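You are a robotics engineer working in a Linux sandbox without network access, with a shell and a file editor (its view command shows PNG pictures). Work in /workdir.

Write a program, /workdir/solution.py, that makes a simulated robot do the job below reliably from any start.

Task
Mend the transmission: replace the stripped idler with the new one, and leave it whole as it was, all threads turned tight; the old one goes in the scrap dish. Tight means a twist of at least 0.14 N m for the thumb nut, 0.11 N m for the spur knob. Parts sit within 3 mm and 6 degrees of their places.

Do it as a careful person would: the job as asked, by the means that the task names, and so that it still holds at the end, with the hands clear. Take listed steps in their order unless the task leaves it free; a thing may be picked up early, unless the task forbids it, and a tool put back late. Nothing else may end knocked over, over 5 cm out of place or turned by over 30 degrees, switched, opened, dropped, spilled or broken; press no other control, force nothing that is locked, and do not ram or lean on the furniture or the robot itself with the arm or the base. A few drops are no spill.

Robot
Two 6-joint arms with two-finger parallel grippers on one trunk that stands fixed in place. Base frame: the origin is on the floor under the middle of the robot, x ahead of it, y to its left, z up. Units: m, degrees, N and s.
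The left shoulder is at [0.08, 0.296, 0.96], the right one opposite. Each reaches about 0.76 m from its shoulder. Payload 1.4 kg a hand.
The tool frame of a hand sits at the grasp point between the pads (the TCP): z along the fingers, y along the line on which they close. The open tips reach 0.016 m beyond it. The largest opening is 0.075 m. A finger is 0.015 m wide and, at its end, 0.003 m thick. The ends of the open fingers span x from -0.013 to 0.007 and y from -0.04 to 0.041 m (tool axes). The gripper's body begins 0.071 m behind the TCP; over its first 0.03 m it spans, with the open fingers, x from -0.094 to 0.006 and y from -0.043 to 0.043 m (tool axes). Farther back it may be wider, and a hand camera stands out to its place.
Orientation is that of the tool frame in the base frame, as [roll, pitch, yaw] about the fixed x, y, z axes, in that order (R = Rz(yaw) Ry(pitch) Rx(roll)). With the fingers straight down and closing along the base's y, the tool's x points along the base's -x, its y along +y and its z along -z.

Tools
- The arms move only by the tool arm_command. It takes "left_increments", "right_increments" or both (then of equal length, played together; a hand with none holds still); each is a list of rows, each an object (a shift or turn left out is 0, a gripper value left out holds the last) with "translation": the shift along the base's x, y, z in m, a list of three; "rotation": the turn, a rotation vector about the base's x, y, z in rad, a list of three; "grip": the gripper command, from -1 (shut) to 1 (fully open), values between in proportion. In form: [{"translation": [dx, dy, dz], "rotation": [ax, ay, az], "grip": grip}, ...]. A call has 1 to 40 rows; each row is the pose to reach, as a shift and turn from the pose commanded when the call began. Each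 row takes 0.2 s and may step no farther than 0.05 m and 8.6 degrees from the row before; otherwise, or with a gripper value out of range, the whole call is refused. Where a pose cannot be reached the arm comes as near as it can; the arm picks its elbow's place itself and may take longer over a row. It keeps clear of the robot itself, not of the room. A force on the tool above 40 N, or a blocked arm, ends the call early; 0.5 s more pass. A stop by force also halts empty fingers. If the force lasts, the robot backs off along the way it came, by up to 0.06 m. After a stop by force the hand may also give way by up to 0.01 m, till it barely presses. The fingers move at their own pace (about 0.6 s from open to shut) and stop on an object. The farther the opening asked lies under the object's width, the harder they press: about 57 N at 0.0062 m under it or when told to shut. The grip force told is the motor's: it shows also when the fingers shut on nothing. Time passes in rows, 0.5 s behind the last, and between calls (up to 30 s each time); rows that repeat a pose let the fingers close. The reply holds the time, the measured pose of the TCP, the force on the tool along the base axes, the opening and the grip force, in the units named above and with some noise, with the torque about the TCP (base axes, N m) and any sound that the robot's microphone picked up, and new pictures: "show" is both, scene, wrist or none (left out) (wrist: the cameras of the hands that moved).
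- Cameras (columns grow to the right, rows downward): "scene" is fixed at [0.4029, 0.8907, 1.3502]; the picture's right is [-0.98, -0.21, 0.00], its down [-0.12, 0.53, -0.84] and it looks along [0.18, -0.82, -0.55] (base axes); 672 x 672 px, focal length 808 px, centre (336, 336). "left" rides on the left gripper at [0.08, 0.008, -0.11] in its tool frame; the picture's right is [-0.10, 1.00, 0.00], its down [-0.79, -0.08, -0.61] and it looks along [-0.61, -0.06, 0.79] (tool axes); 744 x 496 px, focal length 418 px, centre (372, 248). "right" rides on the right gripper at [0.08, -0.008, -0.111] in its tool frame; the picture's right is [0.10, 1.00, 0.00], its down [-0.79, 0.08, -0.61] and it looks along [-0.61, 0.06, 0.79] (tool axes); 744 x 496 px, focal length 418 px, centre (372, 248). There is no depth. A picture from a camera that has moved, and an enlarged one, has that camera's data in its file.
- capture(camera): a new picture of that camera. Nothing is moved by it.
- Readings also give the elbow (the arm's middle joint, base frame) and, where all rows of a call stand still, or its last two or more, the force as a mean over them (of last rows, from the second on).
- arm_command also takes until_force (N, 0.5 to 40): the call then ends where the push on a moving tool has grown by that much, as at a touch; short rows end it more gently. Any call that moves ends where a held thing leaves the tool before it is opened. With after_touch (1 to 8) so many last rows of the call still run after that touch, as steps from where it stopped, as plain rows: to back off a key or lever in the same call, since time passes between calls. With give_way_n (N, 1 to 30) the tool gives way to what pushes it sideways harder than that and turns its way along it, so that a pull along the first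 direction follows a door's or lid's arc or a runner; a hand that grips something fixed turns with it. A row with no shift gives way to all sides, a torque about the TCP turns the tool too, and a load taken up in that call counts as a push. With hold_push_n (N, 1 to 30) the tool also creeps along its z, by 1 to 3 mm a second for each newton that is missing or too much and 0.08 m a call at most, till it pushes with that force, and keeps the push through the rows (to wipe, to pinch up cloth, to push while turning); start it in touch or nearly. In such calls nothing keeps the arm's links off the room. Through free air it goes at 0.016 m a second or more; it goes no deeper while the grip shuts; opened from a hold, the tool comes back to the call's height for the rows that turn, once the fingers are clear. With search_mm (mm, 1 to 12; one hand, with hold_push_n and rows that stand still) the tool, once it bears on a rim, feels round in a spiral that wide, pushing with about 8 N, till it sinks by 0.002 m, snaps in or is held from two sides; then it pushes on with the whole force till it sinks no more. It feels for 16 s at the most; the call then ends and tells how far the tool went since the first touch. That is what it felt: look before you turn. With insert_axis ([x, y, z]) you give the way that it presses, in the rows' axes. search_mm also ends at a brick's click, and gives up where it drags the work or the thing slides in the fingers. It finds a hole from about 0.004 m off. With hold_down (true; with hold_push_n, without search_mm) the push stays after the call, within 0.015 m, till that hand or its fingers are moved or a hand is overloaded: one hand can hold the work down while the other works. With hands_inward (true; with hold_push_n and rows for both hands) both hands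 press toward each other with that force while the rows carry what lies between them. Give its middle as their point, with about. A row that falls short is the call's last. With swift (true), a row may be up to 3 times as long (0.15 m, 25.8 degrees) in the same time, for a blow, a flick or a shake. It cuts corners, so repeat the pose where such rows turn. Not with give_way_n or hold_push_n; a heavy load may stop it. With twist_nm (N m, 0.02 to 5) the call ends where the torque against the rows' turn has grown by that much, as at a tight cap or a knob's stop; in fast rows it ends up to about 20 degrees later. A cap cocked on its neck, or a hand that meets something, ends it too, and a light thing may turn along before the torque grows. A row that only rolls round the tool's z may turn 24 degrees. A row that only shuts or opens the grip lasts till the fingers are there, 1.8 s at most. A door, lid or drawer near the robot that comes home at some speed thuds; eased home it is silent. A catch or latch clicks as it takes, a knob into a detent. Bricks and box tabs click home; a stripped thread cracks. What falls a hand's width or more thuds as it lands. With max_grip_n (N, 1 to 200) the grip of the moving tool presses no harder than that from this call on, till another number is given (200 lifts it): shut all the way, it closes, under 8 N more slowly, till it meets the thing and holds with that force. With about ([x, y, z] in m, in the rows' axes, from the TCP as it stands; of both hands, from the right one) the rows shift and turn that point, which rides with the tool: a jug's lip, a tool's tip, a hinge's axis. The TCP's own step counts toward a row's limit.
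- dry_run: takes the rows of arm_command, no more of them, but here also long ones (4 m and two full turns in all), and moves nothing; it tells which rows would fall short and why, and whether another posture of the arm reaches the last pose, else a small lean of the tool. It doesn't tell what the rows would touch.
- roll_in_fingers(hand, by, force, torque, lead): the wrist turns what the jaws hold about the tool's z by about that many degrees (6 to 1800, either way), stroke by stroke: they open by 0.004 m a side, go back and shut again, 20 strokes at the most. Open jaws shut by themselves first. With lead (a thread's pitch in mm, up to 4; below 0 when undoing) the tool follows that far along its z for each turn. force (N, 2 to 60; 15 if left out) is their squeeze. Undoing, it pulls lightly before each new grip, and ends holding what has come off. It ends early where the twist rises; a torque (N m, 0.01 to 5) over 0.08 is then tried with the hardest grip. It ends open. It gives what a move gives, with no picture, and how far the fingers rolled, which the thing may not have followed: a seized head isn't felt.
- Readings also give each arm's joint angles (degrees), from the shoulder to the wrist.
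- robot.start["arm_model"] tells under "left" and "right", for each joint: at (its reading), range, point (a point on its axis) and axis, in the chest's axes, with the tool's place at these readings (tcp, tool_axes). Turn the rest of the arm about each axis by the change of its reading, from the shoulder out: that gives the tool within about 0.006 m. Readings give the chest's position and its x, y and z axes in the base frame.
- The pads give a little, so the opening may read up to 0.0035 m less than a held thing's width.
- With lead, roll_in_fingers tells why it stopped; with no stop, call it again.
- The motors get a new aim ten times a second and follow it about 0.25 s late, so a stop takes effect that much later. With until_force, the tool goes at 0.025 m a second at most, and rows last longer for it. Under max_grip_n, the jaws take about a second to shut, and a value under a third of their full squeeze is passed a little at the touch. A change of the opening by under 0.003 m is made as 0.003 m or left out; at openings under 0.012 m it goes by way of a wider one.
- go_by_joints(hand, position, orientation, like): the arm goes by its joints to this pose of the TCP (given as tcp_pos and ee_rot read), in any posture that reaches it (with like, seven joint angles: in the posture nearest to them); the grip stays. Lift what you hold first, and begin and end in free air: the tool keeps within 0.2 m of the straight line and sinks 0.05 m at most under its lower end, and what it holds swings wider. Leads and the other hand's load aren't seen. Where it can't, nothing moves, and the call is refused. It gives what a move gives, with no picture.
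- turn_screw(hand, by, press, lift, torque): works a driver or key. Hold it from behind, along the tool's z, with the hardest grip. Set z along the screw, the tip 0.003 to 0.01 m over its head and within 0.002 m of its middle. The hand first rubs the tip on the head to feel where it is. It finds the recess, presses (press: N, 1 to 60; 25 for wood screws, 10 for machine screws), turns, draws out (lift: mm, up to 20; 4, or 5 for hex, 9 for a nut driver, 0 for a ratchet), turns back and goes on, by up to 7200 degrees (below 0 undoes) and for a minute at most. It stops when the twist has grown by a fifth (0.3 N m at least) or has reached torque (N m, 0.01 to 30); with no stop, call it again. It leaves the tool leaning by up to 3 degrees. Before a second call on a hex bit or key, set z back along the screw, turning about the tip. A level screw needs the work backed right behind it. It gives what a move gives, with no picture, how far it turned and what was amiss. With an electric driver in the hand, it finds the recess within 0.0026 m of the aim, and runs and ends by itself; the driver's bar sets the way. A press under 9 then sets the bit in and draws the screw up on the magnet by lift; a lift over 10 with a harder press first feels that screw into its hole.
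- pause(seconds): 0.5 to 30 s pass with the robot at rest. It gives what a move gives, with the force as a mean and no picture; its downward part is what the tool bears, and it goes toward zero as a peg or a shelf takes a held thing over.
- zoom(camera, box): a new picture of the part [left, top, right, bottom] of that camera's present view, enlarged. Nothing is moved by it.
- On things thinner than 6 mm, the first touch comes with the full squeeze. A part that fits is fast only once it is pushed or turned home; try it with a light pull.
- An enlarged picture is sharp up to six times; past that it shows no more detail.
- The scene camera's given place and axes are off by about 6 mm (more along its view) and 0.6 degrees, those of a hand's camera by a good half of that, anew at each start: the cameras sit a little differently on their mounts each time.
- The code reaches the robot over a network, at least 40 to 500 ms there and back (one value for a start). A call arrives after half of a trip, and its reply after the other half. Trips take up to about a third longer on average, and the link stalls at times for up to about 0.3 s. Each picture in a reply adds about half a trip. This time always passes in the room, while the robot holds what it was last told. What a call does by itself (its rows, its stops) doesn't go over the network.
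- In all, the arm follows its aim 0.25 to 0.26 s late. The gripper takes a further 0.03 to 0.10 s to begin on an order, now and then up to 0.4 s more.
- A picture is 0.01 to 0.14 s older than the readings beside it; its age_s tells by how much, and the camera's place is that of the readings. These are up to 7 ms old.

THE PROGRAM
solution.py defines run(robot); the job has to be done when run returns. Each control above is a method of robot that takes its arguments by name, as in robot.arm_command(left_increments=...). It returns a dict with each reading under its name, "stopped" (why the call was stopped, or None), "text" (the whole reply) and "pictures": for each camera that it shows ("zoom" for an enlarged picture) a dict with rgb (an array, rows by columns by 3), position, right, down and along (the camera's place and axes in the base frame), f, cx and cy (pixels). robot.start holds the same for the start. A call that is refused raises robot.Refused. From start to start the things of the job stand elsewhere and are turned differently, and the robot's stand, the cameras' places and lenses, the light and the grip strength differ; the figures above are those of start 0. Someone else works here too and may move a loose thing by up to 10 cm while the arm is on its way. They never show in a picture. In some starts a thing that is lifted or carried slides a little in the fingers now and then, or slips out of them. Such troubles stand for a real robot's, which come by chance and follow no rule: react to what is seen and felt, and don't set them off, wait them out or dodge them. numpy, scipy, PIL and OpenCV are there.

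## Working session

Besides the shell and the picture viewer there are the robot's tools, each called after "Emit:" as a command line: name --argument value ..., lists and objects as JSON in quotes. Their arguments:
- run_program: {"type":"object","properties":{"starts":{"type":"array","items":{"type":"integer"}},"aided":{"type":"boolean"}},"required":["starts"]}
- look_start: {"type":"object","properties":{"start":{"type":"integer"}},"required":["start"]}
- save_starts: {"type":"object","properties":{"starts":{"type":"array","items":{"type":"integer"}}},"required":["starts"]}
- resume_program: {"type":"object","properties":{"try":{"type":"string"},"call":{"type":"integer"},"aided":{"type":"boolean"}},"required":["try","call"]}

Start 0 reads:
t: 0.0
left_tcp_pos: [0.313, 0.2363, 1.0119]
left_ee_rot: [180.0, -1.1, -180.0]
left_wrist_force: [-0.3, 0.2, 0.3]
left_ft_torque: [0.0, 0.0, -0.01]
left_grip_width: 0.0749
left_grasp_force: 0.0
left_joint angles: [11.9, 8.2, 0.0, 88.7, 84.2, 89.7, 11.9]
left_elbow: [0.1161, 0.288, 1.2211]
right_tcp_pos: [0.2723, -0.0234, 0.9868]
right_ee_rot: [179.2, 0.1, -179.9]
right_wrist_force: [-0.9, 0.2, 0.7]
right_ft_torque: [-0.01, -0.01, 0.0]
right_grip_width: 0.0749
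right_grasp_force: 0.1
right_joint angles: [47.0, 23.1, 0.0, 75.2, 81.1, 89.5, 46.9]
right_elbow: [0.1439, -0.2101, 1.2028]
chest position: [-0.0, -0.0002, 0.9598]
chest axes: [[1.0, 0.0, 0.0], [0.0, 1.0, 0.0], [0.0, 0.0, 1.0]]
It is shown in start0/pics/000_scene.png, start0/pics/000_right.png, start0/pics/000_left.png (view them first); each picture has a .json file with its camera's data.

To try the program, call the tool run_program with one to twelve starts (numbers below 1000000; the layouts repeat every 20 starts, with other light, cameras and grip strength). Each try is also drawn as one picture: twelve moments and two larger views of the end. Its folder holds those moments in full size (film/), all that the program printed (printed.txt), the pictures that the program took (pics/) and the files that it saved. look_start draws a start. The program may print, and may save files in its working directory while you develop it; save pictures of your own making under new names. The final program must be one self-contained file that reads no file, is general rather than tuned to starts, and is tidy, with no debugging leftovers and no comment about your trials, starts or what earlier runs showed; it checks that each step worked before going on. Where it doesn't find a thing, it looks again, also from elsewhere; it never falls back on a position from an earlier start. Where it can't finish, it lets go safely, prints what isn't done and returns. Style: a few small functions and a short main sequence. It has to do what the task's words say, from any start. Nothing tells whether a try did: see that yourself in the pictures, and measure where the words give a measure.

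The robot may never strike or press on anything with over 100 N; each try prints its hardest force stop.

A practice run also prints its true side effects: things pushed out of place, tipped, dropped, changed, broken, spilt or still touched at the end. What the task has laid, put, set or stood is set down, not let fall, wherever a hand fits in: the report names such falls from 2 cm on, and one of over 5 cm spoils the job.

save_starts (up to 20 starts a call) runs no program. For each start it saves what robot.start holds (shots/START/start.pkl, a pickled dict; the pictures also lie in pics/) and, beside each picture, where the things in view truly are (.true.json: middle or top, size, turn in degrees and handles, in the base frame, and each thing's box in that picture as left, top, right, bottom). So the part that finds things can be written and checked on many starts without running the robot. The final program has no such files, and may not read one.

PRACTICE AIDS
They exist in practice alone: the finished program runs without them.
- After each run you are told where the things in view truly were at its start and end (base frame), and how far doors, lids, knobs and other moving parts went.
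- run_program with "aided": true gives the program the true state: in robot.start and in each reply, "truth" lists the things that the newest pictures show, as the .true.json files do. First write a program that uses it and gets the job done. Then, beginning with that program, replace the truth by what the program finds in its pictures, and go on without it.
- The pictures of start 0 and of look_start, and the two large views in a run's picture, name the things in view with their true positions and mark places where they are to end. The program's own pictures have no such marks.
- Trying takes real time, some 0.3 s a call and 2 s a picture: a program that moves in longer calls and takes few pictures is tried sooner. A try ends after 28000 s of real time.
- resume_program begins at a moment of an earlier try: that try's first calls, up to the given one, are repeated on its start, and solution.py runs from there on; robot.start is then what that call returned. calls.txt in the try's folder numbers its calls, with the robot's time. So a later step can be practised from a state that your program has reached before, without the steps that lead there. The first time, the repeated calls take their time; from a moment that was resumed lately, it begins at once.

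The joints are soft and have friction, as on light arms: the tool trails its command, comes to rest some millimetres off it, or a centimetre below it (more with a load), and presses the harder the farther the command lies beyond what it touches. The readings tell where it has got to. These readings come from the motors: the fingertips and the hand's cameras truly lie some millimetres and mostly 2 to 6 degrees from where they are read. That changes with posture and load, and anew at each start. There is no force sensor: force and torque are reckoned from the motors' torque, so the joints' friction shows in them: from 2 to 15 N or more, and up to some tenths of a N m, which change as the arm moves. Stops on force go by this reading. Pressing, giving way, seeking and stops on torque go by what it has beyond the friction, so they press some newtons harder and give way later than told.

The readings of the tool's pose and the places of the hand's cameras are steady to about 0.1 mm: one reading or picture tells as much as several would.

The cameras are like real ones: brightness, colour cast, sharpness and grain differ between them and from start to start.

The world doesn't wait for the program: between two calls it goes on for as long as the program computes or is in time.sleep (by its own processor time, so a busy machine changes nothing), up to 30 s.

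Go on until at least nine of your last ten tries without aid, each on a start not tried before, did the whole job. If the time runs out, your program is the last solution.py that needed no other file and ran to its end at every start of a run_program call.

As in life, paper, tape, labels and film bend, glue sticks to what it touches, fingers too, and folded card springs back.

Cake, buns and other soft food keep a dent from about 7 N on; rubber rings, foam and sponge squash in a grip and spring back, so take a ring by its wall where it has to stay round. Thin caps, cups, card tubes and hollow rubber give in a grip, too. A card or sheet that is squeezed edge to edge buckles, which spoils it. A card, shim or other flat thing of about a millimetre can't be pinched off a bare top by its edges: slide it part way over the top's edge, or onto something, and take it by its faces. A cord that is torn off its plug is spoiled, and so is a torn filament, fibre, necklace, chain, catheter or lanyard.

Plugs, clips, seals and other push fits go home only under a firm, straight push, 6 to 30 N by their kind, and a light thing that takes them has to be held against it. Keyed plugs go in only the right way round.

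```bash
cd /workdir; ls -laR . | head -50; cat start0/pics/*.json; nproc; free -g; python3 -c "import sys, cv2, scipy, numpy; print(sys.version, cv2.__version__, scipy.__version__, numpy.__version__)"
```

```text
.:
total 16
drwxr-xr-x  4 agent agent 4096 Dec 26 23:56 .
drwxr-xr-x 22 root  root  4096 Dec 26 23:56 ..
drwxr-xr-x  2 agent agent 4096 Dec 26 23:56 pics
drwxr-xr-x  3 agent agent 4096 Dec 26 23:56 start0

./pics:
total 8
drwxr-xr-x 2 agent agent 4096 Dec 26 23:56 .
drwxr-xr-x 4 agent agent 4096 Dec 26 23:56 ..

./start0:
total 12
drwxr-xr-x 3 agent agent 4096 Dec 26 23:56 .
drwxr-xr-x 4 agent agent 4096 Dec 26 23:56 ..
drwxr-xr-x 2 agent agent 4096 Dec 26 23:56 pics

./start0/pics:
total 1648
drwxr-xr-x 2 agent agent   4096 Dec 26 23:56 .
drwxr-xr-x 3 agent agent   4096 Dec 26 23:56 ..
-rw-r--r-- 1 agent agent    200 Jan  1  1970 000_left.json
-rw-r--r-- 1 agent agent 383606 Jan  1  1970 000_left.png
-rw-r--r-- 1 agent agent    198 Jan  1  1970 000_right.json
-rw-r--r-- 1 agent agent 530797 Jan  1  1970 000_right.png
-rw-r--r-- 1 agent agent    198 Jan  1  1970 000_scene.json
-rw-r--r-- 1 agent agent 746345 Jan  1  1970 000_scene.png
{"position": [0.2353, 0.2448, 1.1243], "right": [0.0974, 0.9953, -0.0029], "down": [0.7981, -0.0763, 0.5976], "along": [0.5946, -0.0605, -0.8017], "f": 418.5, "cx": 372.0, "cy": 248.0, "age_s": 0.027}{"position": [0.1918, -0.0333, 1.0975], "right": [-0.0983, 0.9951, 0.013], "down": [0.7859, 0.0696, 0.6145], "along": [0.6105, 0.0707, -0.7889], "f": 418.5, "cx": 372.0, "cy": 248.0, "age_s": 0.021}{"position": [0.4029, 0.8907, 1.3502], "right": [-0.9772, -0.2125, 0.0], "down": [-0.1161, 0.5337, -0.8377], "along": [0.178, -0.8185, -0.5462], "f": 808.3, "cx": 336.0, "cy": 336.0, "age_s": 0.057}2
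               total        used        free      shared  buff/cache   available
Mem:               3           0           3           0           0           3
Swap:              0           0           0
3.13.15 (main, Aug  5 2026, 12:25:43) [GCC 15.3.0] 4.12.0 1.16.1 2.3.5
```

View /workdir/start0/pics/000_scene.png

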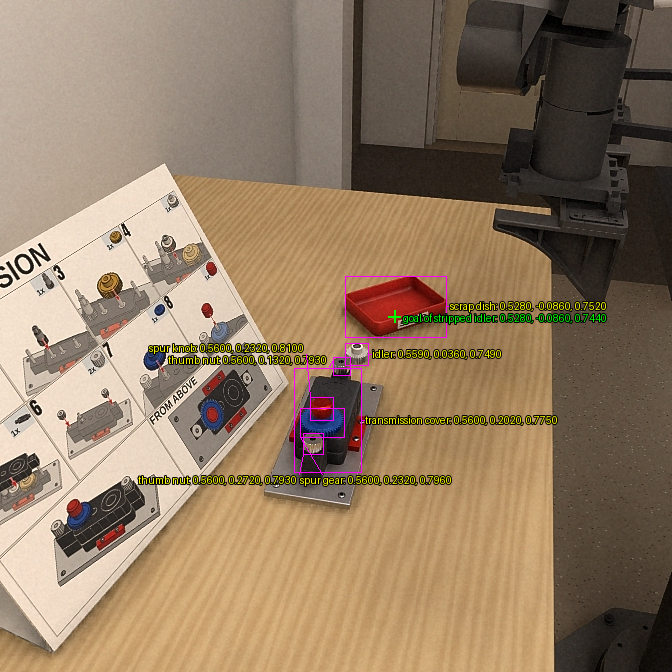

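View /workdir/start0/pics/000_right.png

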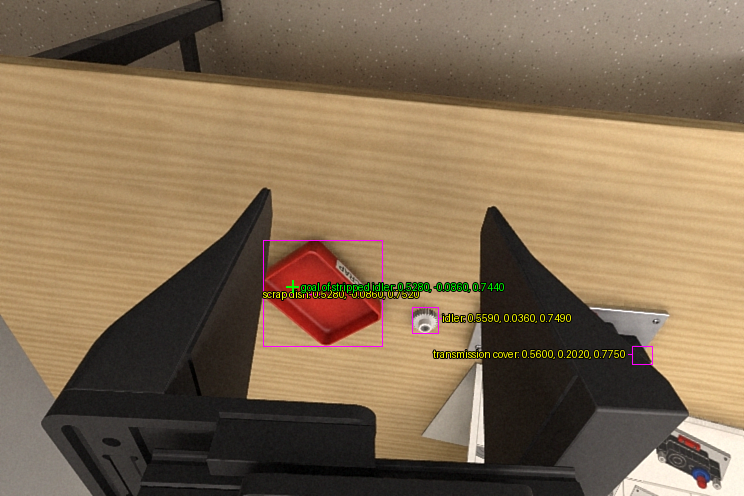

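View /workdir/start0/pics/000_left.png

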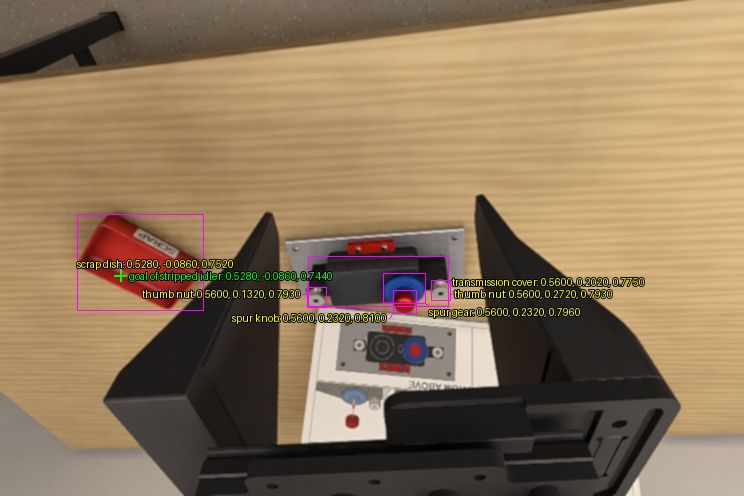

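Emit:
save_starts --starts '[0,1,2,3,4,5,6,7,8,9,10,11,12,13,14,15,16,17,18,19]'

```text
shots/0: start.pkl, pics/000_scene.true.json, pics/000_right.true.json, pics/000_left.true.json
shots/1: start.pkl, pics/000_scene.true.json, pics/000_right.true.json, pics/000_left.true.json
shots/2: start.pkl, pics/000_scene.true.json, pics/000_right.true.json, pics/000_left.true.json
shots/3: start.pkl, pics/000_scene.true.json, pics/000_right.true.json, pics/000_left.true.json
shots/4: start.pkl, pics/000_scene.true.json, pics/000_right.true.json, pics/000_left.true.json
shots/5: start.pkl, pics/000_scene.true.json, pics/000_right.true.json, pics/000_left.true.json
shots/6: start.pkl, pics/000_scene.true.json, pics/000_right.true.json, pics/000_left.true.json
shots/7: start.pkl, pics/000_scene.true.json, pics/000_right.true.json, pics/000_left.true.json
shots/8: start.pkl, pics/000_scene.true.json, pics/000_right.true.json, pics/000_left.true.json
shots/9: start.pkl, pics/000_scene.true.json, pics/000_right.true.json, pics/000_left.true.json
shots/10: start.pkl, pics/000_scene.true.json, pics/000_right.true.json, pics/000_left.true.json
shots/11: start.pkl, pics/000_scene.true.json, pics/000_right.true.json, pics/000_left.true.json
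shots/12: start.pkl, pics/000_scene.true.json, pics/000_right.true.json, pics/000_left.true.json
shots/13: start.pkl, pics/000_scene.true.json, pics/000_right.true.json, pics/000_left.true.json
shots/14: start.pkl, pics/000_scene.true.json, pics/000_right.true.json, pics/000_left.true.json
shots/15: start.pkl, pics/000_scene.true.json, pics/000_right.true.json, pics/000_left.true.json
shots/16: start.pkl, pics/000_scene.true.json, pics/000_right.true.json, pics/000_left.true.json
shots/17: start.pkl, pics/000_scene.true.json, pics/000_right.true.json, pics/000_left.true.json
shots/18: start.pkl, pics/000_scene.true.json, pics/000_right.true.json, pics/000_left.true.json
shots/19: start.pkl, pics/000_scene.true.json, pics/000_right.true.json, pics/000_left.true.json
```

```bash
cd /workdir; ls -R shots/0; cat shots/0/pics/000_scene.true.json; python3 -c "
import pickle
d=pickle.load(open('shots/0/start.pkl','rb'))
import numpy as np
def show(d,i=0):
    for k,v in d.items():
        if isinstance(v,dict):
            print(' '*i+k); show(v,i+2)
        elif isinstance(v,np.ndarray) and v.size>20: print(' '*i+k,v.shape,v.dtype)
        else: print(' '*i+k,repr(v))
show(d)
"
```

```text
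shots/0:
pics
start.pkl

shots/0/pics:
000_left.json
000_left.png
000_left.true.json
000_right.json
000_right.png
000_right.true.json
000_scene.json
000_scene.png
000_scene.true.json
{"time_s": 0.0, "things": [{"name": "idler", "centre": [0.559, 0.036, 0.749], "size": [0.027, 0.027, 0.019], "yaw": 127.0, "tilt": 0, "foot_top_z": [0.74, 0.759], "box": [345, 343, 368, 365]}, {"name": "transmission cover", "centre": [0.56, 0.202, 0.775], "size": [0.16, 0.055, 0.021], "yaw": -90.0, "tilt": 0, "foot_top_z": [0.765, 0.786], "box": [294, 368, 361, 472]}, {"name": "spur gear", "centre": [0.56, 0.232, 0.796], "size": [0.046, 0.046, 0.014], "yaw": -90.0, "tilt": 0, "foot_top_z": [0.789, 0.803], "box": [300, 408, 344, 437]}, {"name": "thumb nut", "centre": [0.56, 0.272, 0.793], "size": [0.02, 0.02, 0.015], "yaw": -90.0, "tilt": 0, "foot_top_z": [0.786, 0.801], "box": [303, 433, 323, 454]}, {"name": "thumb nut", "centre": [0.56, 0.132, 0.793], "size": [0.02, 0.02, 0.015], "yaw": -90.0, "tilt": 0, "foot_top_z": [0.786, 0.801], "box": [333, 357, 350, 375]}, {"name": "spur knob", "centre": [0.56, 0.232, 0.81], "size": [0.024, 0.024, 0.014], "yaw": -90.0, "tilt": 0, "foot_top_z": [0.803, 0.817], "box": [310, 397, 333, 420]}, {"name": "gear scrap", "top": [0.528, -0.086, 0.744], "size": [0.114, 0.084], "yaw": -138.0}, {"name": "scrap dish", "centre": [0.528, -0.086, 0.752], "size": [0.12, 0.09, 0.025], "yaw": -138.0, "tilt": 0, "foot_top_z": [0.74, 0.765], "box": [345, 276, 446, 337]}]}stopped None
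text 't: 0.0\nleft_tcp_pos: [0.313, 0.2363, 1.0119]\nleft_ee_rot: [180.0, -1.1, -180.0]\nleft_wrist_force: [-0.3, 0.2, 0.3]\nleft_ft_torque: [0.0, 0.0, -0.01]\nleft_grip_width: 0.0749\nleft_grasp_force: 0.0\nleft_joint angles: [11.9, 8.2, 0.0, 88.7, 84.2, 89.7, 11.9]\nleft_elbow: [0.1161, 0.288, 1.2211]\nright_tcp_pos: [0.2723, -0.0234, 0.9868]\nright_ee_rot: [179.2, 0.1, -179.9]\nright_wrist_force: [-0.9, 0.2, 0.7]\nright_ft_torque: [-0.01, -0.01, 0.0]\nright_grip_width: 0.0749\nright_grasp_force: 0.1\nright_joint angles: [47.0, 23.1, 0.0, 75.2, 81.1, 89.5, 46.9]\nright_elbow: [0.1439, -0.2101, 1.2028]\nchest position: [-0.0, -0.0002, 0.9598]\nchest axes: [[1.0, 0.0, 0.0], [0.0, 1.0, 0.0], [0.0, 0.0, 1.0]]'
t 0.0
left_tcp_pos [0.313, 0.2363, 1.0119]
left_ee_rot [180.0, -1.1, -180.0]
left_wrist_force [-0.3, 0.2, 0.3]
left_ft_torque [0.0, 0.0, -0.01]
left_grip_width 0.0749
left_grasp_force 0.0
left_joint angles [11.9, 8.2, 0.0, 88.7, 84.2, 89.7, 11.9]
left_elbow [0.1161, 0.288, 1.2211]
right_tcp_pos [0.2723, -0.0234, 0.9868]
right_ee_rot [179.2, 0.1, -179.9]
right_wrist_force [-0.9, 0.2, 0.7]
right_ft_torque [-0.01, -0.01, 0.0]
right_grip_width 0.0749
right_grasp_force 0.1
right_joint angles [47.0, 23.1, 0.0, 75.2, 81.1, 89.5, 46.9]
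right_elbow [0.1439, -0.2101, 1.2028]
chest position [-0.0, -0.0002, 0.9598]
chest axes [[1.0, 0.0, 0.0], [0.0, 1.0, 0.0], [0.0, 0.0, 1.0]]
pictures
  scene
    position array([0.4029, 0.8907, 1.3502])
    right array([-0.9772, -0.2125,  0.    ])
    down array([-0.1161,  0.5337, -0.8377])
    along array([ 0.178 , -0.8185, -0.5462])
    f 808.3
    cx 336.0
    cy 336.0
    age_s 0.057
    rgb (672, 672, 3) uint8
  right
    position array([ 0.1918, -0.0333,  1.0975])
    right array([-0.0983,  0.9951,  0.013 ])
    down array([0.7859, 0.0696, 0.6145])
    along array([ 0.6105,  0.0707, -0.7889])
    f 418.5
    cx 372.0
    cy 248.0
    age_s 0.021
    rgb (496, 744, 3) uint8
  left
    position array([0.2353, 0.2448, 1.1243])
    right array([ 0.0974,  0.9953, -0.0029])
    down array([ 0.7981, -0.0763,  0.5976])
    along array([ 0.5946, -0.0605, -0.8017])
    f 418.5
    cx 372.0
    cy 248.0
    age_s 0.027
    rgb (496, 744, 3) uint8
arm_model
  left
    at [11.91, 8.2, 0.0, 88.69, 84.17, 89.73, 11.93]
    range [[-148.0, 173.0], [-88.0, 118.0], [0.0, 0.0], [2.0, 175.0], [-88.0, 88.0], [2.0, 178.0], [-118.0, 118.0]]
    point [[0.06, 0.3, -0.0409], [0.0796, 0.2958, 0.0], [0.0796, 0.2958, 0.0], [0.1164, 0.2881, 0.2613], [0.3615, 0.2364, 0.2914], [0.3988, 0.2285, 0.2167], [0.3594, 0.2367, 0.1822]]
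    axis [[0.0, 0.0, -1.0], [0.2064, 0.9785, 0.0], [0.0, 0.0, 0.0], [0.2064, 0.9785, 0.0], [0.2064, 0.9785, 0.0], [0.9783, -0.2064, -0.0187], [0.0193, 0.0008, 0.9998]]
    slides [False, False, False, False, False, False, False]
    tcp [0.3129, 0.2365, 0.052]
    tool_axes [[-0.9998, -0.0004, 0.0193], [-0.0004, 1.0, -0.0008], [-0.0193, -0.0008, -0.9998]]
  right
    at [46.97, 23.06, 0.0, 75.2, 81.14, 89.51, 46.89]
    range [[-148.0, 173.0], [-88.0, 118.0], [0.0, 0.0], [2.0, 175.0], [-88.0, 88.0], [2.0, 178.0], [-118.0, 118.0]]
    point [[0.06, -0.3, -0.0409], [0.0736, -0.2854, 0.0], [0.0736, -0.2854, 0.0], [0.1442, -0.2098, 0.2429], [0.3155, -0.0263, 0.2671], [0.343, 0.0032, 0.1935], [0.3161, -0.0252, 0.1578]]
    axis [[0.0, 0.0, 1.0], [-0.731, 0.6824, 0.0], [0.0, 0.0, 0.0], [-0.731, 0.6824, 0.0], [-0.731, 0.6824, 0.0], [-0.6824, -0.7309, -0.0106], [0.001, 0.0136, -0.9999]]
    slides [False, False, False, False, False, False, False]
    tcp [0.2722, -0.0235, 0.0268]
    tool_axes [[-1.0, -0.0014, -0.001], [-0.0014, 0.9999, 0.0136], [0.001, 0.0136, -0.9999]]
```

```bash
cd /workdir; python3 -c "
import pickle,json
import numpy as np
for s in range(20):
    d=pickle.load(open(f'shots/{s}/start.pkl','rb'))
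    t=json.load(open(f'shots/{s}/pics/000_scene.true.json'))
    print(s, d['left_tcp_pos'],d['right_tcp_pos'], np.round(d['pictures']['scene']['position'],2), d['pictures']['scene']['f'],d['pictures']['left']['f'],d['pictures']['right']['f'])
    for o in (t if isinstance(t,list) else t.get('things',t)):
        print('    ',o)
" | head -150
```

```text
0 [0.313, 0.2363, 1.0119] [0.2723, -0.0234, 0.9868] [0.4  0.89 1.35] 808.3 418.5 418.5
     {'name': 'idler', 'centre': [0.559, 0.036, 0.749], 'size': [0.027, 0.027, 0.019], 'yaw': 127.0, 'tilt': 0, 'foot_top_z': [0.74, 0.759], 'box': [345, 343, 368, 365]}
     {'name': 'transmission cover', 'centre': [0.56, 0.202, 0.775], 'size': [0.16, 0.055, 0.021], 'yaw': -90.0, 'tilt': 0, 'foot_top_z': [0.765, 0.786], 'box': [294, 368, 361, 472]}
     {'name': 'spur gear', 'centre': [0.56, 0.232, 0.796], 'size': [0.046, 0.046, 0.014], 'yaw': -90.0, 'tilt': 0, 'foot_top_z': [0.789, 0.803], 'box': [300, 408, 344, 437]}
     {'name': 'thumb nut', 'centre': [0.56, 0.272, 0.793], 'size': [0.02, 0.02, 0.015], 'yaw': -90.0, 'tilt': 0, 'foot_top_z': [0.786, 0.801], 'box': [303, 433, 323, 454]}
     {'name': 'thumb nut', 'centre': [0.56, 0.132, 0.793], 'size': [0.02, 0.02, 0.015], 'yaw': -90.0, 'tilt': 0, 'foot_top_z': [0.786, 0.801], 'box': [333, 357, 350, 375]}
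     {'name': 'spur knob', 'centre': [0.56, 0.232, 0.81], 'size': [0.024, 0.024, 0.014], 'yaw': -90.0, 'tilt': 0, 'foot_top_z': [0.803, 0.817], 'box': [310, 397, 333, 420]}
     {'name': 'gear scrap', 'top': [0.528, -0.086, 0.744], 'size': [0.114, 0.084], 'yaw': -138.0}
     {'name': 'scrap dish', 'centre': [0.528, -0.086, 0.752], 'size': [0.12, 0.09, 0.025], 'yaw': -138.0, 'tilt': 0, 'foot_top_z': [0.74, 0.765], 'box': [345, 276, 446, 337]}
1 [0.279, 0.1824, 1.0307] [0.252, -0.1042, 1.0159] [ 0.4  -0.63  1.48] 684.9 418.5 418.5
     {'name': 'idler', 'centre': [0.286, 0.04, 0.749], 'size': [0.027, 0.027, 0.019], 'yaw': -134.0, 'tilt': 0, 'foot_top_z': [0.74, 0.759], 'box': [279, 356, 300, 376]}
     {'name': 'transmission cover', 'centre': [0.41, 0.102, 0.775], 'size': [0.16, 0.055, 0.021], 'yaw': -90.0, 'tilt': 0, 'foot_top_z': [0.765, 0.786], 'box': [356, 299, 396, 370]}
     {'name': 'spur gear', 'centre': [0.41, 0.132, 0.796], 'size': [0.046, 0.046, 0.014], 'yaw': -90.0, 'tilt': 0, 'foot_top_z': [0.789, 0.803], 'box': [362, 294, 393, 316]}
     {'name': 'thumb nut', 'centre': [0.41, 0.172, 0.793], 'size': [0.02, 0.02, 0.015], 'yaw': -90.0, 'tilt': 0, 'foot_top_z': [0.786, 0.801], 'box': [372, 278, 385, 288]}
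     {'name': 'thumb nut', 'centre': [0.41, 0.032, 0.793], 'size': [0.02, 0.02, 0.015], 'yaw': -90.0, 'tilt': 0, 'foot_top_z': [0.786, 0.801], 'box': [368, 342, 383, 358]}
     {'name': 'spur knob', 'centre': [0.41, 0.132, 0.81], 'size': [0.024, 0.024, 0.014], 'yaw': -90.0, 'tilt': 0, 'foot_top_z': [0.803, 0.817], 'box': [370, 287, 386, 303]}
     {'name': 'gear scrap', 'top': [0.442, -0.207, 0.744], 'size': [0.114, 0.084], 'yaw': -76.0}
     {'name': 'scrap dish', 'centre': [0.442, -0.207, 0.752], 'size': [0.12, 0.09, 0.025], 'yaw': -76.0, 'tilt': 0, 'foot_top_z': [0.74, 0.765], 'box': [350, 468, 444, 575]}
2 [0.2564, 0.4731, 0.9848] [0.2635, -0.0723, 0.9863] [ 0.17 -0.56  1.52] 923.2 418.5 418.5
     {'name': 'idler', 'centre': [0.333, -0.038, 0.749], 'size': [0.027, 0.027, 0.019], 'yaw': -23.0, 'tilt': 0, 'foot_top_z': [0.74, 0.759], 'box': [177, 516, 209, 547]}
     {'name': 'transmission cover', 'centre': [0.51, 0.102, 0.775], 'size': [0.16, 0.055, 0.021], 'yaw': -90.0, 'tilt': 0, 'foot_top_z': [0.765, 0.786], 'box': [233, 310, 321, 409]}
     {'name': 'spur gear', 'centre': [0.51, 0.132, 0.796], 'size': [0.046, 0.046, 0.014], 'yaw': -90.0, 'tilt': 0, 'foot_top_z': [0.789, 0.803], 'box': [240, 315, 282, 345]}
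     {'name': 'thumb nut', 'centre': [0.51, 0.172, 0.793], 'size': [0.02, 0.02, 0.015], 'yaw': -90.0, 'tilt': 0, 'foot_top_z': [0.786, 0.801], 'box': [235, 298, 252, 317]}
     {'name': 'thumb nut', 'centre': [0.51, 0.032, 0.793], 'size': [0.02, 0.02, 0.015], 'yaw': -90.0, 'tilt': 0, 'foot_top_z': [0.786, 0.801], 'box': [298, 371, 317, 391]}
     {'name': 'spur knob', 'centre': [0.51, 0.132, 0.81], 'size': [0.024, 0.024, 0.014], 'yaw': -90.0, 'tilt': 0, 'foot_top_z': [0.803, 0.817], 'box': [249, 306, 271, 329]}
     {'name': 'gear scrap', 'top': [0.525, -0.21, 0.744], 'size': [0.114, 0.084], 'yaw': -91.0}
     {'name': 'scrap dish', 'centre': [0.525, -0.21, 0.752], 'size': [0.12, 0.09, 0.025], 'yaw': -91.0, 'tilt': 0, 'foot_top_z': [0.74, 0.765], 'box': [386, 493, 533, 635]}
3 [0.3123, 0.2409, 1.0112] [0.274, -0.007, 0.9864] [0.22 0.02 1.76] 890.7 418.5 418.5
     {'name': 'idler', 'centre': [0.337, 0.302, 0.749], 'size': [0.027, 0.027, 0.019], 'yaw': -113.0, 'tilt': 0, 'foot_top_z': [0.74, 0.759], 'box': [154, 407, 181, 435]}
     {'name': 'transmission cover', 'centre': [0.51, 0.202, 0.775], 'size': [0.16, 0.055, 0.021], 'yaw': -90.0, 'tilt': 0, 'foot_top_z': [0.765, 0.786], 'box': [244, 284, 375, 363]}
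     {'name': 'spur gear', 'centre': [0.51, 0.232, 0.796], 'size': [0.046, 0.046, 0.014], 'yaw': -90.0, 'tilt': 0, 'foot_top_z': [0.789, 0.803], 'box': [265, 286, 306, 326]}
     {'name': 'thumb nut', 'centre': [0.51, 0.272, 0.793], 'size': [0.02, 0.02, 0.015], 'yaw': -90.0, 'tilt': 0, 'foot_top_z': [0.786, 0.801], 'box': [246, 281, 264, 300]}
     {'name': 'thumb nut', 'centre': [0.51, 0.132, 0.793], 'size': [0.02, 0.02, 0.015], 'yaw': -90.0, 'tilt': 0, 'foot_top_z': [0.786, 0.801], 'box': [355, 331, 373, 351]}
     {'name': 'spur knob', 'centre': [0.51, 0.232, 0.81], 'size': [0.024, 0.024, 0.014], 'yaw': -90.0, 'tilt': 0, 'foot_top_z': [0.803, 0.817], 'box': [274, 289, 296, 312]}
     {'name': 'gear scrap', 'top': [0.498, -0.032, 0.744], 'size': [0.114, 0.084], 'yaw': 52.0}
     {'name': 'scrap dish', 'centre': [0.498, -0.032, 0.752], 'size': [0.12, 0.09, 0.025], 'yaw': 52.0, 'tilt': 0, 'foot_top_z': [0.74, 0.765], 'box': [447, 359, 546, 458]}
4 [0.3101, 0.1233, 0.9871] [0.2631, -0.082, 1.029] [-0.12  0.6   1.36] 744.4 418.5 418.5
     {'name': 'idler', 'centre': [0.442, -0.056, 0.749], 'size': [0.027, 0.027, 0.019], 'yaw': 21.0, 'tilt': 0, 'foot_top_z': [0.74, 0.759], 'box': [380, 406, 402, 426]}
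     {'name': 'transmission cover', 'centre': [0.41, 0.102, 0.775], 'size': [0.16, 0.055, 0.021], 'yaw': -90.0, 'tilt': 0, 'foot_top_z': [0.765, 0.786], 'box': [268, 425, 375, 499]}
     {'name': 'spur gear', 'centre': [0.41, 0.132, 0.796], 'size': [0.046, 0.046, 0.014], 'yaw': -90.0, 'tilt': 0, 'foot_top_z': [0.789, 0.803], 'box': [286, 447, 325, 474]}
     {'name': 'thumb nut', 'centre': [0.41, 0.172, 0.793], 'size': [0.02, 0.02, 0.015], 'yaw': -90.0, 'tilt': 0, 'foot_top_z': [0.786, 0.801], 'box': [271, 462, 289, 482]}
     {'name': 'thumb nut', 'centre': [0.41, 0.032, 0.793], 'size': [0.02, 0.02, 0.015], 'yaw': -90.0, 'tilt': 0, 'foot_top_z': [0.786, 0.801], 'box': [357, 415, 373, 432]}
     {'name': 'spur knob', 'centre': [0.41, 0.132, 0.81], 'size': [0.024, 0.024, 0.014], 'yaw': -90.0, 'tilt': 0, 'foot_top_z': [0.803, 0.817], 'box': [295, 437, 316, 457]}
     {'name': 'gear scrap', 'top': [0.579, -0.105, 0.744], 'size': [0.114, 0.084], 'yaw': -120.0}
     {'name': 'leaflet', 'centre': [0.68, 0.211, 0.873], 'size': [0.42, 0.193, 0.265], 'yaw': -84.0, 'tilt': 0, 'foot_top_z': [0.74, 1.005], 'box': [0, 193, 288, 537]}
     {'name': 'scrap dish', 'centre': [0.579, -0.105, 0.752], 'size': [0.12, 0.09, 0.025], 'yaw': -120.0, 'tilt': 0, 'foot_top_z': [0.74, 0.765], 'box': [305, 337, 392, 386]}
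5 [0.2777, 0.2808, 0.9865] [0.2727, -0.0129, 0.9868] [0.17 0.79 1.4 ] 774.2 418.5 418.5
     {'name': 'idler', 'centre': [0.53, 0.12, 0.749], 'size': [0.027, 0.027, 0.019], 'yaw': -153.0, 'tilt': 0, 'foot_top_z': [0.74, 0.759], 'box': [302, 392, 325, 414]}
     {'name': 'transmission cover', 'centre': [0.46, 0.252, 0.775], 'size': [0.16, 0.055, 0.021], 'yaw': -90.0, 'tilt': 0, 'foot_top_z': [0.765, 0.786], 'box': [269, 422, 355, 530]}
     {'name': 'spur gear', 'centre': [0.46, 0.282, 0.796], 'size': [0.046, 0.046, 0.014], 'yaw': -90.0, 'tilt': 0, 'foot_top_z': [0.789, 0.803], 'box': [278, 462, 322, 496]}
     {'name': 'thumb nut', 'centre': [0.46, 0.322, 0.793], 'size': [0.02, 0.02, 0.015], 'yaw': -90.0, 'tilt': 0, 'foot_top_z': [0.786, 0.801], 'box': [272, 490, 292, 512]}
     {'name': 'thumb nut', 'centre': [0.46, 0.182, 0.793], 'size': [0.02, 0.02, 0.015], 'yaw': -90.0, 'tilt': 0, 'foot_top_z': [0.786, 0.801], 'box': [332, 410, 349, 429]}
     {'name': 'spur knob', 'centre': [0.46, 0.282, 0.81], 'size': [0.024, 0.024, 0.014], 'yaw': -90.0, 'tilt': 0, 'foot_top_z': [0.803, 0.817], 'box': [288, 454, 311, 478]}
     {'name': 'gear scrap', 'top': [0.54, -0.082, 0.744], 'size': [0.114, 0.084], 'yaw': -63.0}
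     {'name': 'scrap dish', 'centre': [0.54, -0.082, 0.752], 'size': [0.12, 0.09, 0.025], 'yaw': -63.0, 'tilt': 0, 'foot_top_z': [0.74, 0.765], 'box': [339, 289, 404, 348]}
6 [0.2893, 0.1683, 0.9866] [0.2589, -0.0891, 1.0073] [0.1  0.8  1.37] 873.8 418.5 418.5
     {'name': 'idler', 'centre': [0.305, -0.043, 0.749], 'size': [0.027, 0.027, 0.019], 'yaw': -52.0, 'tilt': 0, 'foot_top_z': [0.74, 0.759], 'box': [439, 368, 465, 392]}
     {'name': 'transmission cover', 'centre': [0.41, 0.102, 0.775], 'size': [0.16, 0.055, 0.021], 'yaw': -90.0, 'tilt': 0, 'foot_top_z': [0.765, 0.786], 'box': [283, 363, 364, 461]}
     {'name': 'spur gear', 'centre': [0.41, 0.132, 0.796], 'size': [0.046, 0.046, 0.014], 'yaw': -90.0, 'tilt': 0, 'foot_top_z': [0.789, 0.803], 'box': [290, 397, 334, 427]}
     {'name': 'thumb nut', 'centre': [0.41, 0.172, 0.793], 'size': [0.02, 0.02, 0.015], 'yaw': -90.0, 'tilt': 0, 'foot_top_z': [0.786, 0.801], 'box': [286, 420, 305, 441]}
     {'name': 'thumb nut', 'centre': [0.41, 0.032, 0.793], 'size': [0.02, 0.02, 0.015], 'yaw': -90.0, 'tilt': 0, 'foot_top_z': [0.786, 0.801], 'box': [339, 350, 357, 369]}
     {'name': 'spur knob', 'centre': [0.41, 0.132, 0.81], 'size': [0.024, 0.024, 0.014], 'yaw': -90.0, 'tilt': 0, 'foot_top_z': [0.803, 0.817], 'box': [300, 386, 323, 409]}
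     {'name': 'gear scrap', 'top': [0.469, -0.237, 0.744], 'size': [0.114, 0.084], 'yaw': -57.0}
     {'name': 'leaflet', 'centre': [0.615, 0.226, 0.873], 'size': [0.42, 0.193, 0.265], 'yaw': -88.0, 'tilt': 0, 'foot_top_z': [0.74, 1.005], 'box': [0, 143, 267, 624]}
     {'name': 'scrap dish', 'centre': [0.469, -0.237, 0.752], 'size': [0.12, 0.09, 0.025], 'yaw': -57.0, 'tilt': 0, 'foot_top_z': [0.74, 0.765], 'box': [348, 275, 422, 305]}
7 [0.3217, 0.2285, 0.9865] [0.271, -0.0267, 0.9863] [0.12 0.74 1.37] 923.2 418.5 418.5
     {'name': 'idler', 'centre': [0.324, -0.003, 0.749], 'size': [0.027, 0.027, 0.019], 'yaw': 34.0, 'tilt': 0, 'foot_top_z': [0.74, 0.759], 'box': [431, 407, 460, 435]}
     {'name': 'transmission cover', 'centre': [0.36, 0.152, 0.775], 'size': [0.16, 0.055, 0.021], 'yaw': -90.0, 'tilt': 0, 'foot_top_z': [0.765, 0.786], 'box': [310, 427, 405, 555]}
     {'name': 'spur gear', 'centre': [0.36, 0.182, 0.796], 'size': [0.046, 0.046, 0.014], 'yaw': -90.0, 'tilt': 0, 'foot_top_z': [0.789, 0.803], 'box': [317, 474, 370, 514]}
     {'name': 'thumb nut', 'centre': [0.36, 0.222, 0.793], 'size': [0.02, 0.02, 0.015], 'yaw': -90.0, 'tilt': 0, 'foot_top_z': [0.786, 0.801], 'box': [313, 507, 336, 533]}
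     {'name': 'thumb nut', 'centre': [0.36, 0.082, 0.793], 'size': [0.02, 0.02, 0.015], 'yaw': -90.0, 'tilt': 0, 'foot_top_z': [0.786, 0.801], 'box': [375, 413, 396, 435]}
     {'name': 'spur knob', 'centre': [0.36, 0.182, 0.81], 'size': [0.024, 0.024, 0.014], 'yaw': -90.0, 'tilt': 0, 'foot_top_z': [0.803, 0.817], 'box': [330, 464, 357, 492]}
     {'name': 'gear scrap', 'top': [0.462, -0.045, 0.744], 'size': [0.114, 0.084], 'yaw': -99.0}
     {'name': 'scrap dish', 'centre': [0.462, -0.045, 0.752], 'size': [0.12, 0.09, 0.025], 'yaw': -99.0, 'tilt': 0, 'foot_top_z': [0.74, 0.765], 'box': [283, 324, 401, 409]}
     {'name': 'leaflet', 'centre': [0.639, 0.17, 0.873], 'size': [0.42, 0.193, 0.265], 'yaw': -87.0, 'tilt': 0, 'foot_top_z': [0.74, 1.005], 'box': [0, 121, 271, 626]}
8 [0.3155, 0.2359, 0.9864] [0.272, -0.0211, 0.9861] [-0.21  1.    1.5 ] 923.2 418.5 418.5
     {'name': 'idler', 'centre': [0.283, 0.011, 0.749], 'size': [0.027, 0.027, 0.019], 'yaw': 175.0, 'tilt': 0, 'foot_top_z': [0.74, 0.759], 'box': [377, 408, 398, 428]}
     {'name': 'transmission cover', 'centre': [0.41, 0.202, 0.775], 'size': [0.16, 0.055, 0.021], 'yaw': -90.0, 'tilt': 0, 'foot_top_z': [0.765, 0.786], 'box': [195, 408, 278, 483]}
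     {'name': 'spur gear', 'centre': [0.41, 0.232, 0.796], 'size': [0.046, 0.046, 0.014], 'yaw': -90.0, 'tilt': 0, 'foot_top_z': [0.789, 0.803], 'box': [206, 433, 243, 456]}
     {'name': 'thumb nut', 'centre': [0.41, 0.272, 0.793], 'size': [0.02, 0.02, 0.015], 'yaw': -90.0, 'tilt': 0, 'foot_top_z': [0.786, 0.801], 'box': [198, 449, 214, 466]}
     {'name': 'thumb nut', 'centre': [0.41, 0.132, 0.793], 'size': [0.02, 0.02, 0.015], 'yaw': -90.0, 'tilt': 0, 'foot_top_z': [0.786, 0.801], 'box': [260, 398, 275, 413]}
     {'name': 'spur knob', 'centre': [0.41, 0.232, 0.81], 'size': [0.024, 0.024, 0.014], 'yaw': -90.0, 'tilt': 0, 'foot_top_z': [0.803, 0.817], 'box': [214, 423, 233, 441]}
     {'name': 'gear scrap', 'top': [0.4, 0.007, 0.744], 'size': [0.114, 0.084], 'yaw': -24.0}
     {'name': 'scrap dish', 'centre': [0.4, 0.007, 0.752], 'size': [0.12, 0.09, 0.025], 'yaw': -24.0, 'tilt': 0, 'foot_top_z': [0.74, 0.765], 'box': [276, 360, 366, 423]}
     {'name': 'leaflet', 'centre': [0.627, 0.219, 0.873], 'size': [0.42, 0.193, 0.265], 'yaw': -85.0, 'tilt': 0, 'foot_top_z': [0.74, 1.005], 'box': [0, 197, 241, 529]}
9 [0.3416, 0.2795, 0.9864] [0.2726, -0.013, 0.9864] [-0.2   0.87  1.62] 923.2 418.5 418.5
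     {'name': 'idler', 'centre': [0.394, 0.073, 0.749], 'size': [0.027, 0.027, 0.019], 'yaw': -170.0, 'tilt': 0, 'foot_top_z': [0.74, 0.759], 'box': [306, 398, 327, 418]}
     {'name': 'transmission cover', 'centre': [0.41, 0.202, 0.775], 'size': [0.16, 0.055, 0.021], 'yaw': -90.0, 'tilt': 0, 'foot_top_z': [0.765, 0.786], 'box': [202, 402, 292, 482]}
     {'name': 'spur gear', 'centre': [0.41, 0.232, 0.796], 'size': [0.046, 0.046, 0.014], 'yaw': -90.0, 'tilt': 0, 'foot_top_z': [0.789, 0.803], 'box': [215, 429, 252, 457]}
     {'name': 'thumb nut', 'centre': [0.41, 0.272, 0.793], 'size': [0.02, 0.02, 0.015], 'yaw': -90.0, 'tilt': 0, 'foot_top_z': [0.786, 0.801], 'box': [204, 449, 221, 467]}
     {'name': 'thumb nut', 'centre': [0.41, 0.132, 0.793], 'size': [0.02, 0.02, 0.015], 'yaw': -90.0, 'tilt': 0, 'foot_top_z': [0.786, 0.801], 'box': [274, 391, 289, 407]}
     {'name': 'spur knob', 'centre': [0.41, 0.232, 0.81], 'size': [0.024, 0.024, 0.014], 'yaw': -90.0, 'tilt': 0, 'foot_top_z': [0.803, 0.817], 'box': [223, 422, 242, 442]}
     {'name': 'gear scrap', 'top': [0.357, -0.076, 0.744], 'size': [0.114, 0.084], 'yaw': 175.0}
     {'name': 'scrap dish', 'centre': [0.357, -0.076, 0.752], 'size': [0.12, 0.09, 0.025], 'yaw': 175.0, 'tilt': 0, 'foot_top_z': [0.74, 0.765], 'box': [348, 329, 389, 387]}
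     {'name': 'leaflet', 'centre': [0.653, 0.194, 0.873], 'size': [0.42, 0.193, 0.265], 'yaw': -89.0, 'tilt': 0, 'foot_top_z': [0.74, 1.005], 'box': [0, 196, 256, 500]}
10 [0.2703, 0.4508, 0.9854] [0.3082, -0.1326, 0.9868] [0.22 0.22 1.78] 827.3 418.5 418.5
     {'name': 'idler', 'centre': [0.545, -0.096, 0.749], 'size': [0.027, 0.027, 0.019], 'yaw': -59.0, 'tilt': 0, 'foot_top_z': [0.74, 0.759], 'box': [307, 331, 329, 354]}
     {'name': 'transmission cover', 'centre': [0.51, 0.052, 0.775], 'size': [0.16, 0.055, 0.021], 'yaw': -90.0, 'tilt': 0, 'foot_top_z': [0.765, 0.786], 'box': [205, 383, 307, 480]}
     {'name': 'spur gear', 'centre': [0.51, 0.082, 0.796], 'size': [0.046, 0.046, 0.014], 'yaw': -90.0, 'tilt': 0, 'foot_top_z': [0.789, 0.803], 'box': [220, 422, 258, 460]}
     {'name': 'thumb nut', 'centre': [0.51, 0.122, 0.793], 'size': [0.02, 0.02, 0.015], 'yaw': -90.0, 'tilt': 0, 'foot_top_z': [0.786, 0.801], 'box': [206, 454, 224, 472]}
     {'name': 'thumb nut', 'centre': [0.51, -0.018, 0.793], 'size': [0.02, 0.02, 0.015], 'yaw': -90.0, 'tilt': 0, 'foot_top_z': [0.786, 0.801], 'box': [287, 376, 303, 393]}
     {'name': 'spur knob', 'centre': [0.51, 0.082, 0.81], 'size': [0.024, 0.024, 0.014], 'yaw': -90.0, 'tilt': 0, 'foot_top_z': [0.803, 0.817], 'box': [227, 426, 247, 447]}
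     {'name': 'scrap dish', 'centre': [0.534, -0.265, 0.752], 'size': [0.12, 0.09, 0.025], 'yaw': -66.0, 'tilt': 0, 'foot_top_z': [0.74, 0.765], 'box': [364, 220, 436, 309]}
11 [0.3195, 0.2334, 1.0217] [0.266, -0.0741, 1.0197] [ 0.47 -0.64  1.36] 699.4 418.5 418.5
     {'name': 'idler', 'centre': [0.611, -0.005, 0.749], 'size': [0.027, 0.027, 0.019], 'yaw': -132.0, 'tilt': 0, 'foot_top_z': [0.74, 0.759], 'box': [422, 435, 447, 459]}
     {'name': 'transmission cover', 'centre': [0.56, 0.152, 0.775], 'size': [0.16, 0.055, 0.021], 'yaw': -90.0, 'tilt': 0, 'foot_top_z': [0.765, 0.786], 'box': [362, 316, 408, 396]}
     {'name': 'spur gear', 'centre': [0.56, 0.182, 0.796], 'size': [0.046, 0.046, 0.014], 'yaw': -90.0, 'tilt': 0, 'foot_top_z': [0.789, 0.803], 'box': [365, 322, 399, 343]}
     {'name': 'thumb nut', 'centre': [0.56, 0.222, 0.793], 'size': [0.02, 0.02, 0.015], 'yaw': -90.0, 'tilt': 0, 'foot_top_z': [0.786, 0.801], 'box': [373, 308, 387, 318]}
     {'name': 'thumb nut', 'centre': [0.56, 0.082, 0.793], 'size': [0.02, 0.02, 0.015], 'yaw': -90.0, 'tilt': 0, 'foot_top_z': [0.786, 0.801], 'box': [380, 365, 396, 382]}
     {'name': 'spur knob', 'centre': [0.56, 0.182, 0.81], 'size': [0.024, 0.024, 0.014], 'yaw': -90.0, 'tilt': 0, 'foot_top_z': [0.803, 0.817], 'box': [374, 313, 391, 330]}
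     {'name': 'gear scrap', 'top': [0.501, -0.125, 0.744], 'size': [0.114, 0.084], 'yaw': -103.0}
     {'name': 'scrap dish', 'centre': [0.501, -0.125, 0.752], 'size': [0.12, 0.09, 0.025], 'yaw': -103.0, 'tilt': 0, 'foot_top_z': [0.74, 0.765], 'box': [297, 471, 398, 580]}
12 [0.3172, 0.2432, 1.0081] [0.2711, 0.0002, 0.9875] [ 0.06 -0.06  1.73] 836.0 418.5 418.5
     {'name': 'idler', 'centre': [0.247, 0.083, 0.749], 'size': [0.027, 0.027, 0.019], 'yaw': -60.0, 'tilt': 0, 'foot_top_z': [0.74, 0.759], 'box': [302, 468, 328, 495]}
     {'name': 'transmission cover', 'centre': [0.41, 0.202, 0.775], 'size': [0.16, 0.055, 0.021], 'yaw': -90.0, 'tilt': 0, 'foot_top_z': [0.765, 0.786], 'box': [251, 281, 366, 359]}
     {'name': 'spur gear', 'centre': [0.41, 0.232, 0.796], 'size': [0.046, 0.046, 0.014], 'yaw': -90.0, 'tilt': 0, 'foot_top_z': [0.789, 0.803], 'box': [268, 282, 306, 318]}
     {'name': 'thumb nut', 'centre': [0.41, 0.272, 0.793], 'size': [0.02, 0.02, 0.015], 'yaw': -90.0, 'tilt': 0, 'foot_top_z': [0.786, 0.801], 'box': [253, 274, 269, 292]}
     {'name': 'thumb nut', 'centre': [0.41, 0.132, 0.793], 'size': [0.02, 0.02, 0.015], 'yaw': -90.0, 'tilt': 0, 'foot_top_z': [0.786, 0.801], 'box': [347, 330, 363, 348]}
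     {'name': 'spur knob', 'centre': [0.41, 0.232, 0.81], 'size': [0.024, 0.024, 0.014], 'yaw': -90.0, 'tilt': 0, 'foot_top_z': [0.803, 0.817], 'box': [277, 283, 297, 304]}
     {'name': 'gear scrap', 'top': [0.389, -0.059, 0.744], 'size': [0.114, 0.084], 'yaw': -88.0}
     {'name': 'scrap dish', 'centre': [0.389, -0.059, 0.752], 'size': [0.12, 0.09, 0.025], 'yaw': -88.0, 'tilt': 0, 'foot_top_z': [0.74, 0.765], 'box': [419, 446, 491, 496]}
13 [0.3014, 0.1437, 0.9868] [0.3023, -0.1414, 1.0231] [ 0.37 -0.66  1.41] 669.1 418.5 418.5
     {'name': 'idler', 'centre': [0.301, 0.028, 0.749], 'size': [0.027, 0.027, 0.019], 'yaw': -29.0, 'tilt': 0, 'foot_top_z': [0.74, 0.759], 'box': [282, 382, 304, 403]}
     {'name': 'transmission cover', 'centre': [0.51, 0.052, 0.775], 'size': [0.16, 0.055, 0.021], 'yaw': -90.0, 'tilt': 0, 'foot_top_z': [0.765, 0.786], 'box': [417, 326, 464, 412]}
     {'name': 'spur gear', 'centre': [0.51, 0.082, 0.796], 'size': [0.046, 0.046, 0.014], 'yaw': -90.0, 'tilt': 0, 'foot_top_z': [0.789, 0.803], 'box': [422, 333, 455, 356]}
     {'name': 'thumb nut', 'centre': [0.51, 0.122, 0.793], 'size': [0.02, 0.02, 0.015], 'yaw': -90.0, 'tilt': 0, 'foot_top_z': [0.786, 0.801], 'box': [428, 318, 443, 331]}
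     {'name': 'thumb nut', 'centre': [0.51, -0.018, 0.793], 'size': [0.02, 0.02, 0.015], 'yaw': -90.0, 'tilt': 0, 'foot_top_z': [0.786, 0.801], 'box': [439, 382, 454, 399]}
     {'name': 'spur knob', 'centre': [0.51, 0.082, 0.81], 'size': [0.024, 0.024, 0.014], 'yaw': -90.0, 'tilt': 0, 'foot_top_z': [0.803, 0.817], 'box': [431, 326, 448, 343]}
     {'name': 'gear scrap', 'top': [0.392, -0.148, 0.744], 'size': [0.114, 0.084], 'yaw': -89.0}
     {'name': 'scrap dish', 'centre': [0.392, -0.148, 0.752], 'size': [0.12, 0.09, 0.025], 'yaw': -89.0, 'tilt': 0, 'foot_top_z': [0.74, 0.765], 'box': [321, 445, 399, 536]}
     {'name': 'leaflet', 'centre': [0.709, 0.022, 0.873], 'size': [0.42, 0.193, 0.265], 'yaw': -78.0, 'tilt': 0, 'foot_top_z': [0.74, 1.005], 'box': [466, 159, 672, 535]}
14 [0.229, 0.4979, 0.9862] [0.2608, -0.082, 0.9866] [ 0.23 -0.45  1.52] 803.9 418.5 418.5
     {'name': 'idler', 'centre': [0.485, -0.082, 0.749], 'size': [0.027, 0.027, 0.019], 'yaw': -120.0, 'tilt': 0, 'foot_top_z': [0.74, 0.759], 'box': [381, 538, 409, 568]}
     {'name': 'transmission cover', 'centre': [0.51, 0.202, 0.775], 'size': [0.16, 0.055, 0.021], 'yaw': -90.0, 'tilt': 0, 'foot_top_z': [0.765, 0.786], 'box': [271, 310, 342, 404]}
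     {'name': 'spur gear', 'centre': [0.51, 0.232, 0.796], 'size': [0.046, 0.046, 0.014], 'yaw': -90.0, 'tilt': 0, 'foot_top_z': [0.789, 0.803], 'box': [276, 317, 313, 344]}
     {'name': 'thumb nut', 'centre': [0.51, 0.272, 0.793], 'size': [0.02, 0.02, 0.015], 'yaw': -90.0, 'tilt': 0, 'foot_top_z': [0.786, 0.801], 'box': [274, 300, 290, 317]}
     {'name': 'thumb nut', 'centre': [0.51, 0.132, 0.793], 'size': [0.02, 0.02, 0.015], 'yaw': -90.0, 'tilt': 0, 'foot_top_z': [0.786, 0.801], 'box': [320, 371, 337, 389]}
     {'name': 'spur knob', 'centre': [0.51, 0.232, 0.81], 'size': [0.024, 0.024, 0.014], 'yaw': -90.0, 'tilt': 0, 'foot_top_z': [0.803, 0.817], 'box': [284, 310, 304, 329]}
     {'name': 'gear scrap', 'top': [0.647, -0.078, 0.744], 'size': [0.114, 0.084], 'yaw': -55.0}
15 [0.2875, 0.3164, 0.9862] [0.2727, 0.0216, 0.9852] [0.25 1.01 1.16] 707.9 418.5 418.5
     {'name': 'idler', 'centre': [0.319, 0.121, 0.749], 'size': [0.027, 0.027, 0.019], 'yaw': 6.0, 'tilt': 0, 'foot_top_z': [0.74, 0.759], 'box': [413, 421, 436, 441]}
     {'name': 'transmission cover', 'centre': [0.41, 0.252, 0.775], 'size': [0.16, 0.055, 0.021], 'yaw': -90.0, 'tilt': 0, 'foot_top_z': [0.765, 0.786], 'box': [307, 415, 368, 491]}
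     {'name': 'spur gear', 'centre': [0.41, 0.282, 0.796], 'size': [0.046, 0.046, 0.014], 'yaw': -90.0, 'tilt': 0, 'foot_top_z': [0.789, 0.803], 'box': [312, 438, 353, 459]}
     {'name': 'thumb nut', 'centre': [0.41, 0.322, 0.793], 'size': [0.02, 0.02, 0.015], 'yaw': -90.0, 'tilt': 0, 'foot_top_z': [0.786, 0.801], 'box': [316, 452, 334, 471]}
     {'name': 'thumb nut', 'centre': [0.41, 0.182, 0.793], 'size': [0.02, 0.02, 0.015], 'yaw': -90.0, 'tilt': 0, 'foot_top_z': [0.786, 0.801], 'box': [342, 404, 357, 420]}
     {'name': 'spur knob', 'centre': [0.41, 0.282, 0.81], 'size': [0.024, 0.024, 0.014], 'yaw': -90.0, 'tilt': 0, 'foot_top_z': [0.803, 0.817], 'box': [322, 424, 343, 443]}
     {'name': 'gear scrap', 'top': [0.341, -0.007, 0.744], 'size': [0.114, 0.084], 'yaw': -100.0}
     {'name': 'scrap dish', 'centre': [0.341, -0.007, 0.752], 'size': [0.12, 0.09, 0.025], 'yaw': -100.0, 'tilt': 0, 'foot_top_z': [0.74, 0.765], 'box': [379, 369, 455, 416]}
     {'name': 'leaflet', 'centre': [0.669, 0.292, 0.873], 'size': [0.42, 0.193, 0.265], 'yaw': -109.0, 'tilt': 0, 'foot_top_z': [0.74, 1.005], 'box': [0, 231, 287, 589]}
16 [0.2108, 0.5118, 0.9847] [0.2683, -0.056, 0.9863] [0.29 0.79 1.49] 729.2 418.5 418.5Exception ignored on flushing sys.stdout:
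BrokenPipeError: [Errno 32] Broken pipe
```

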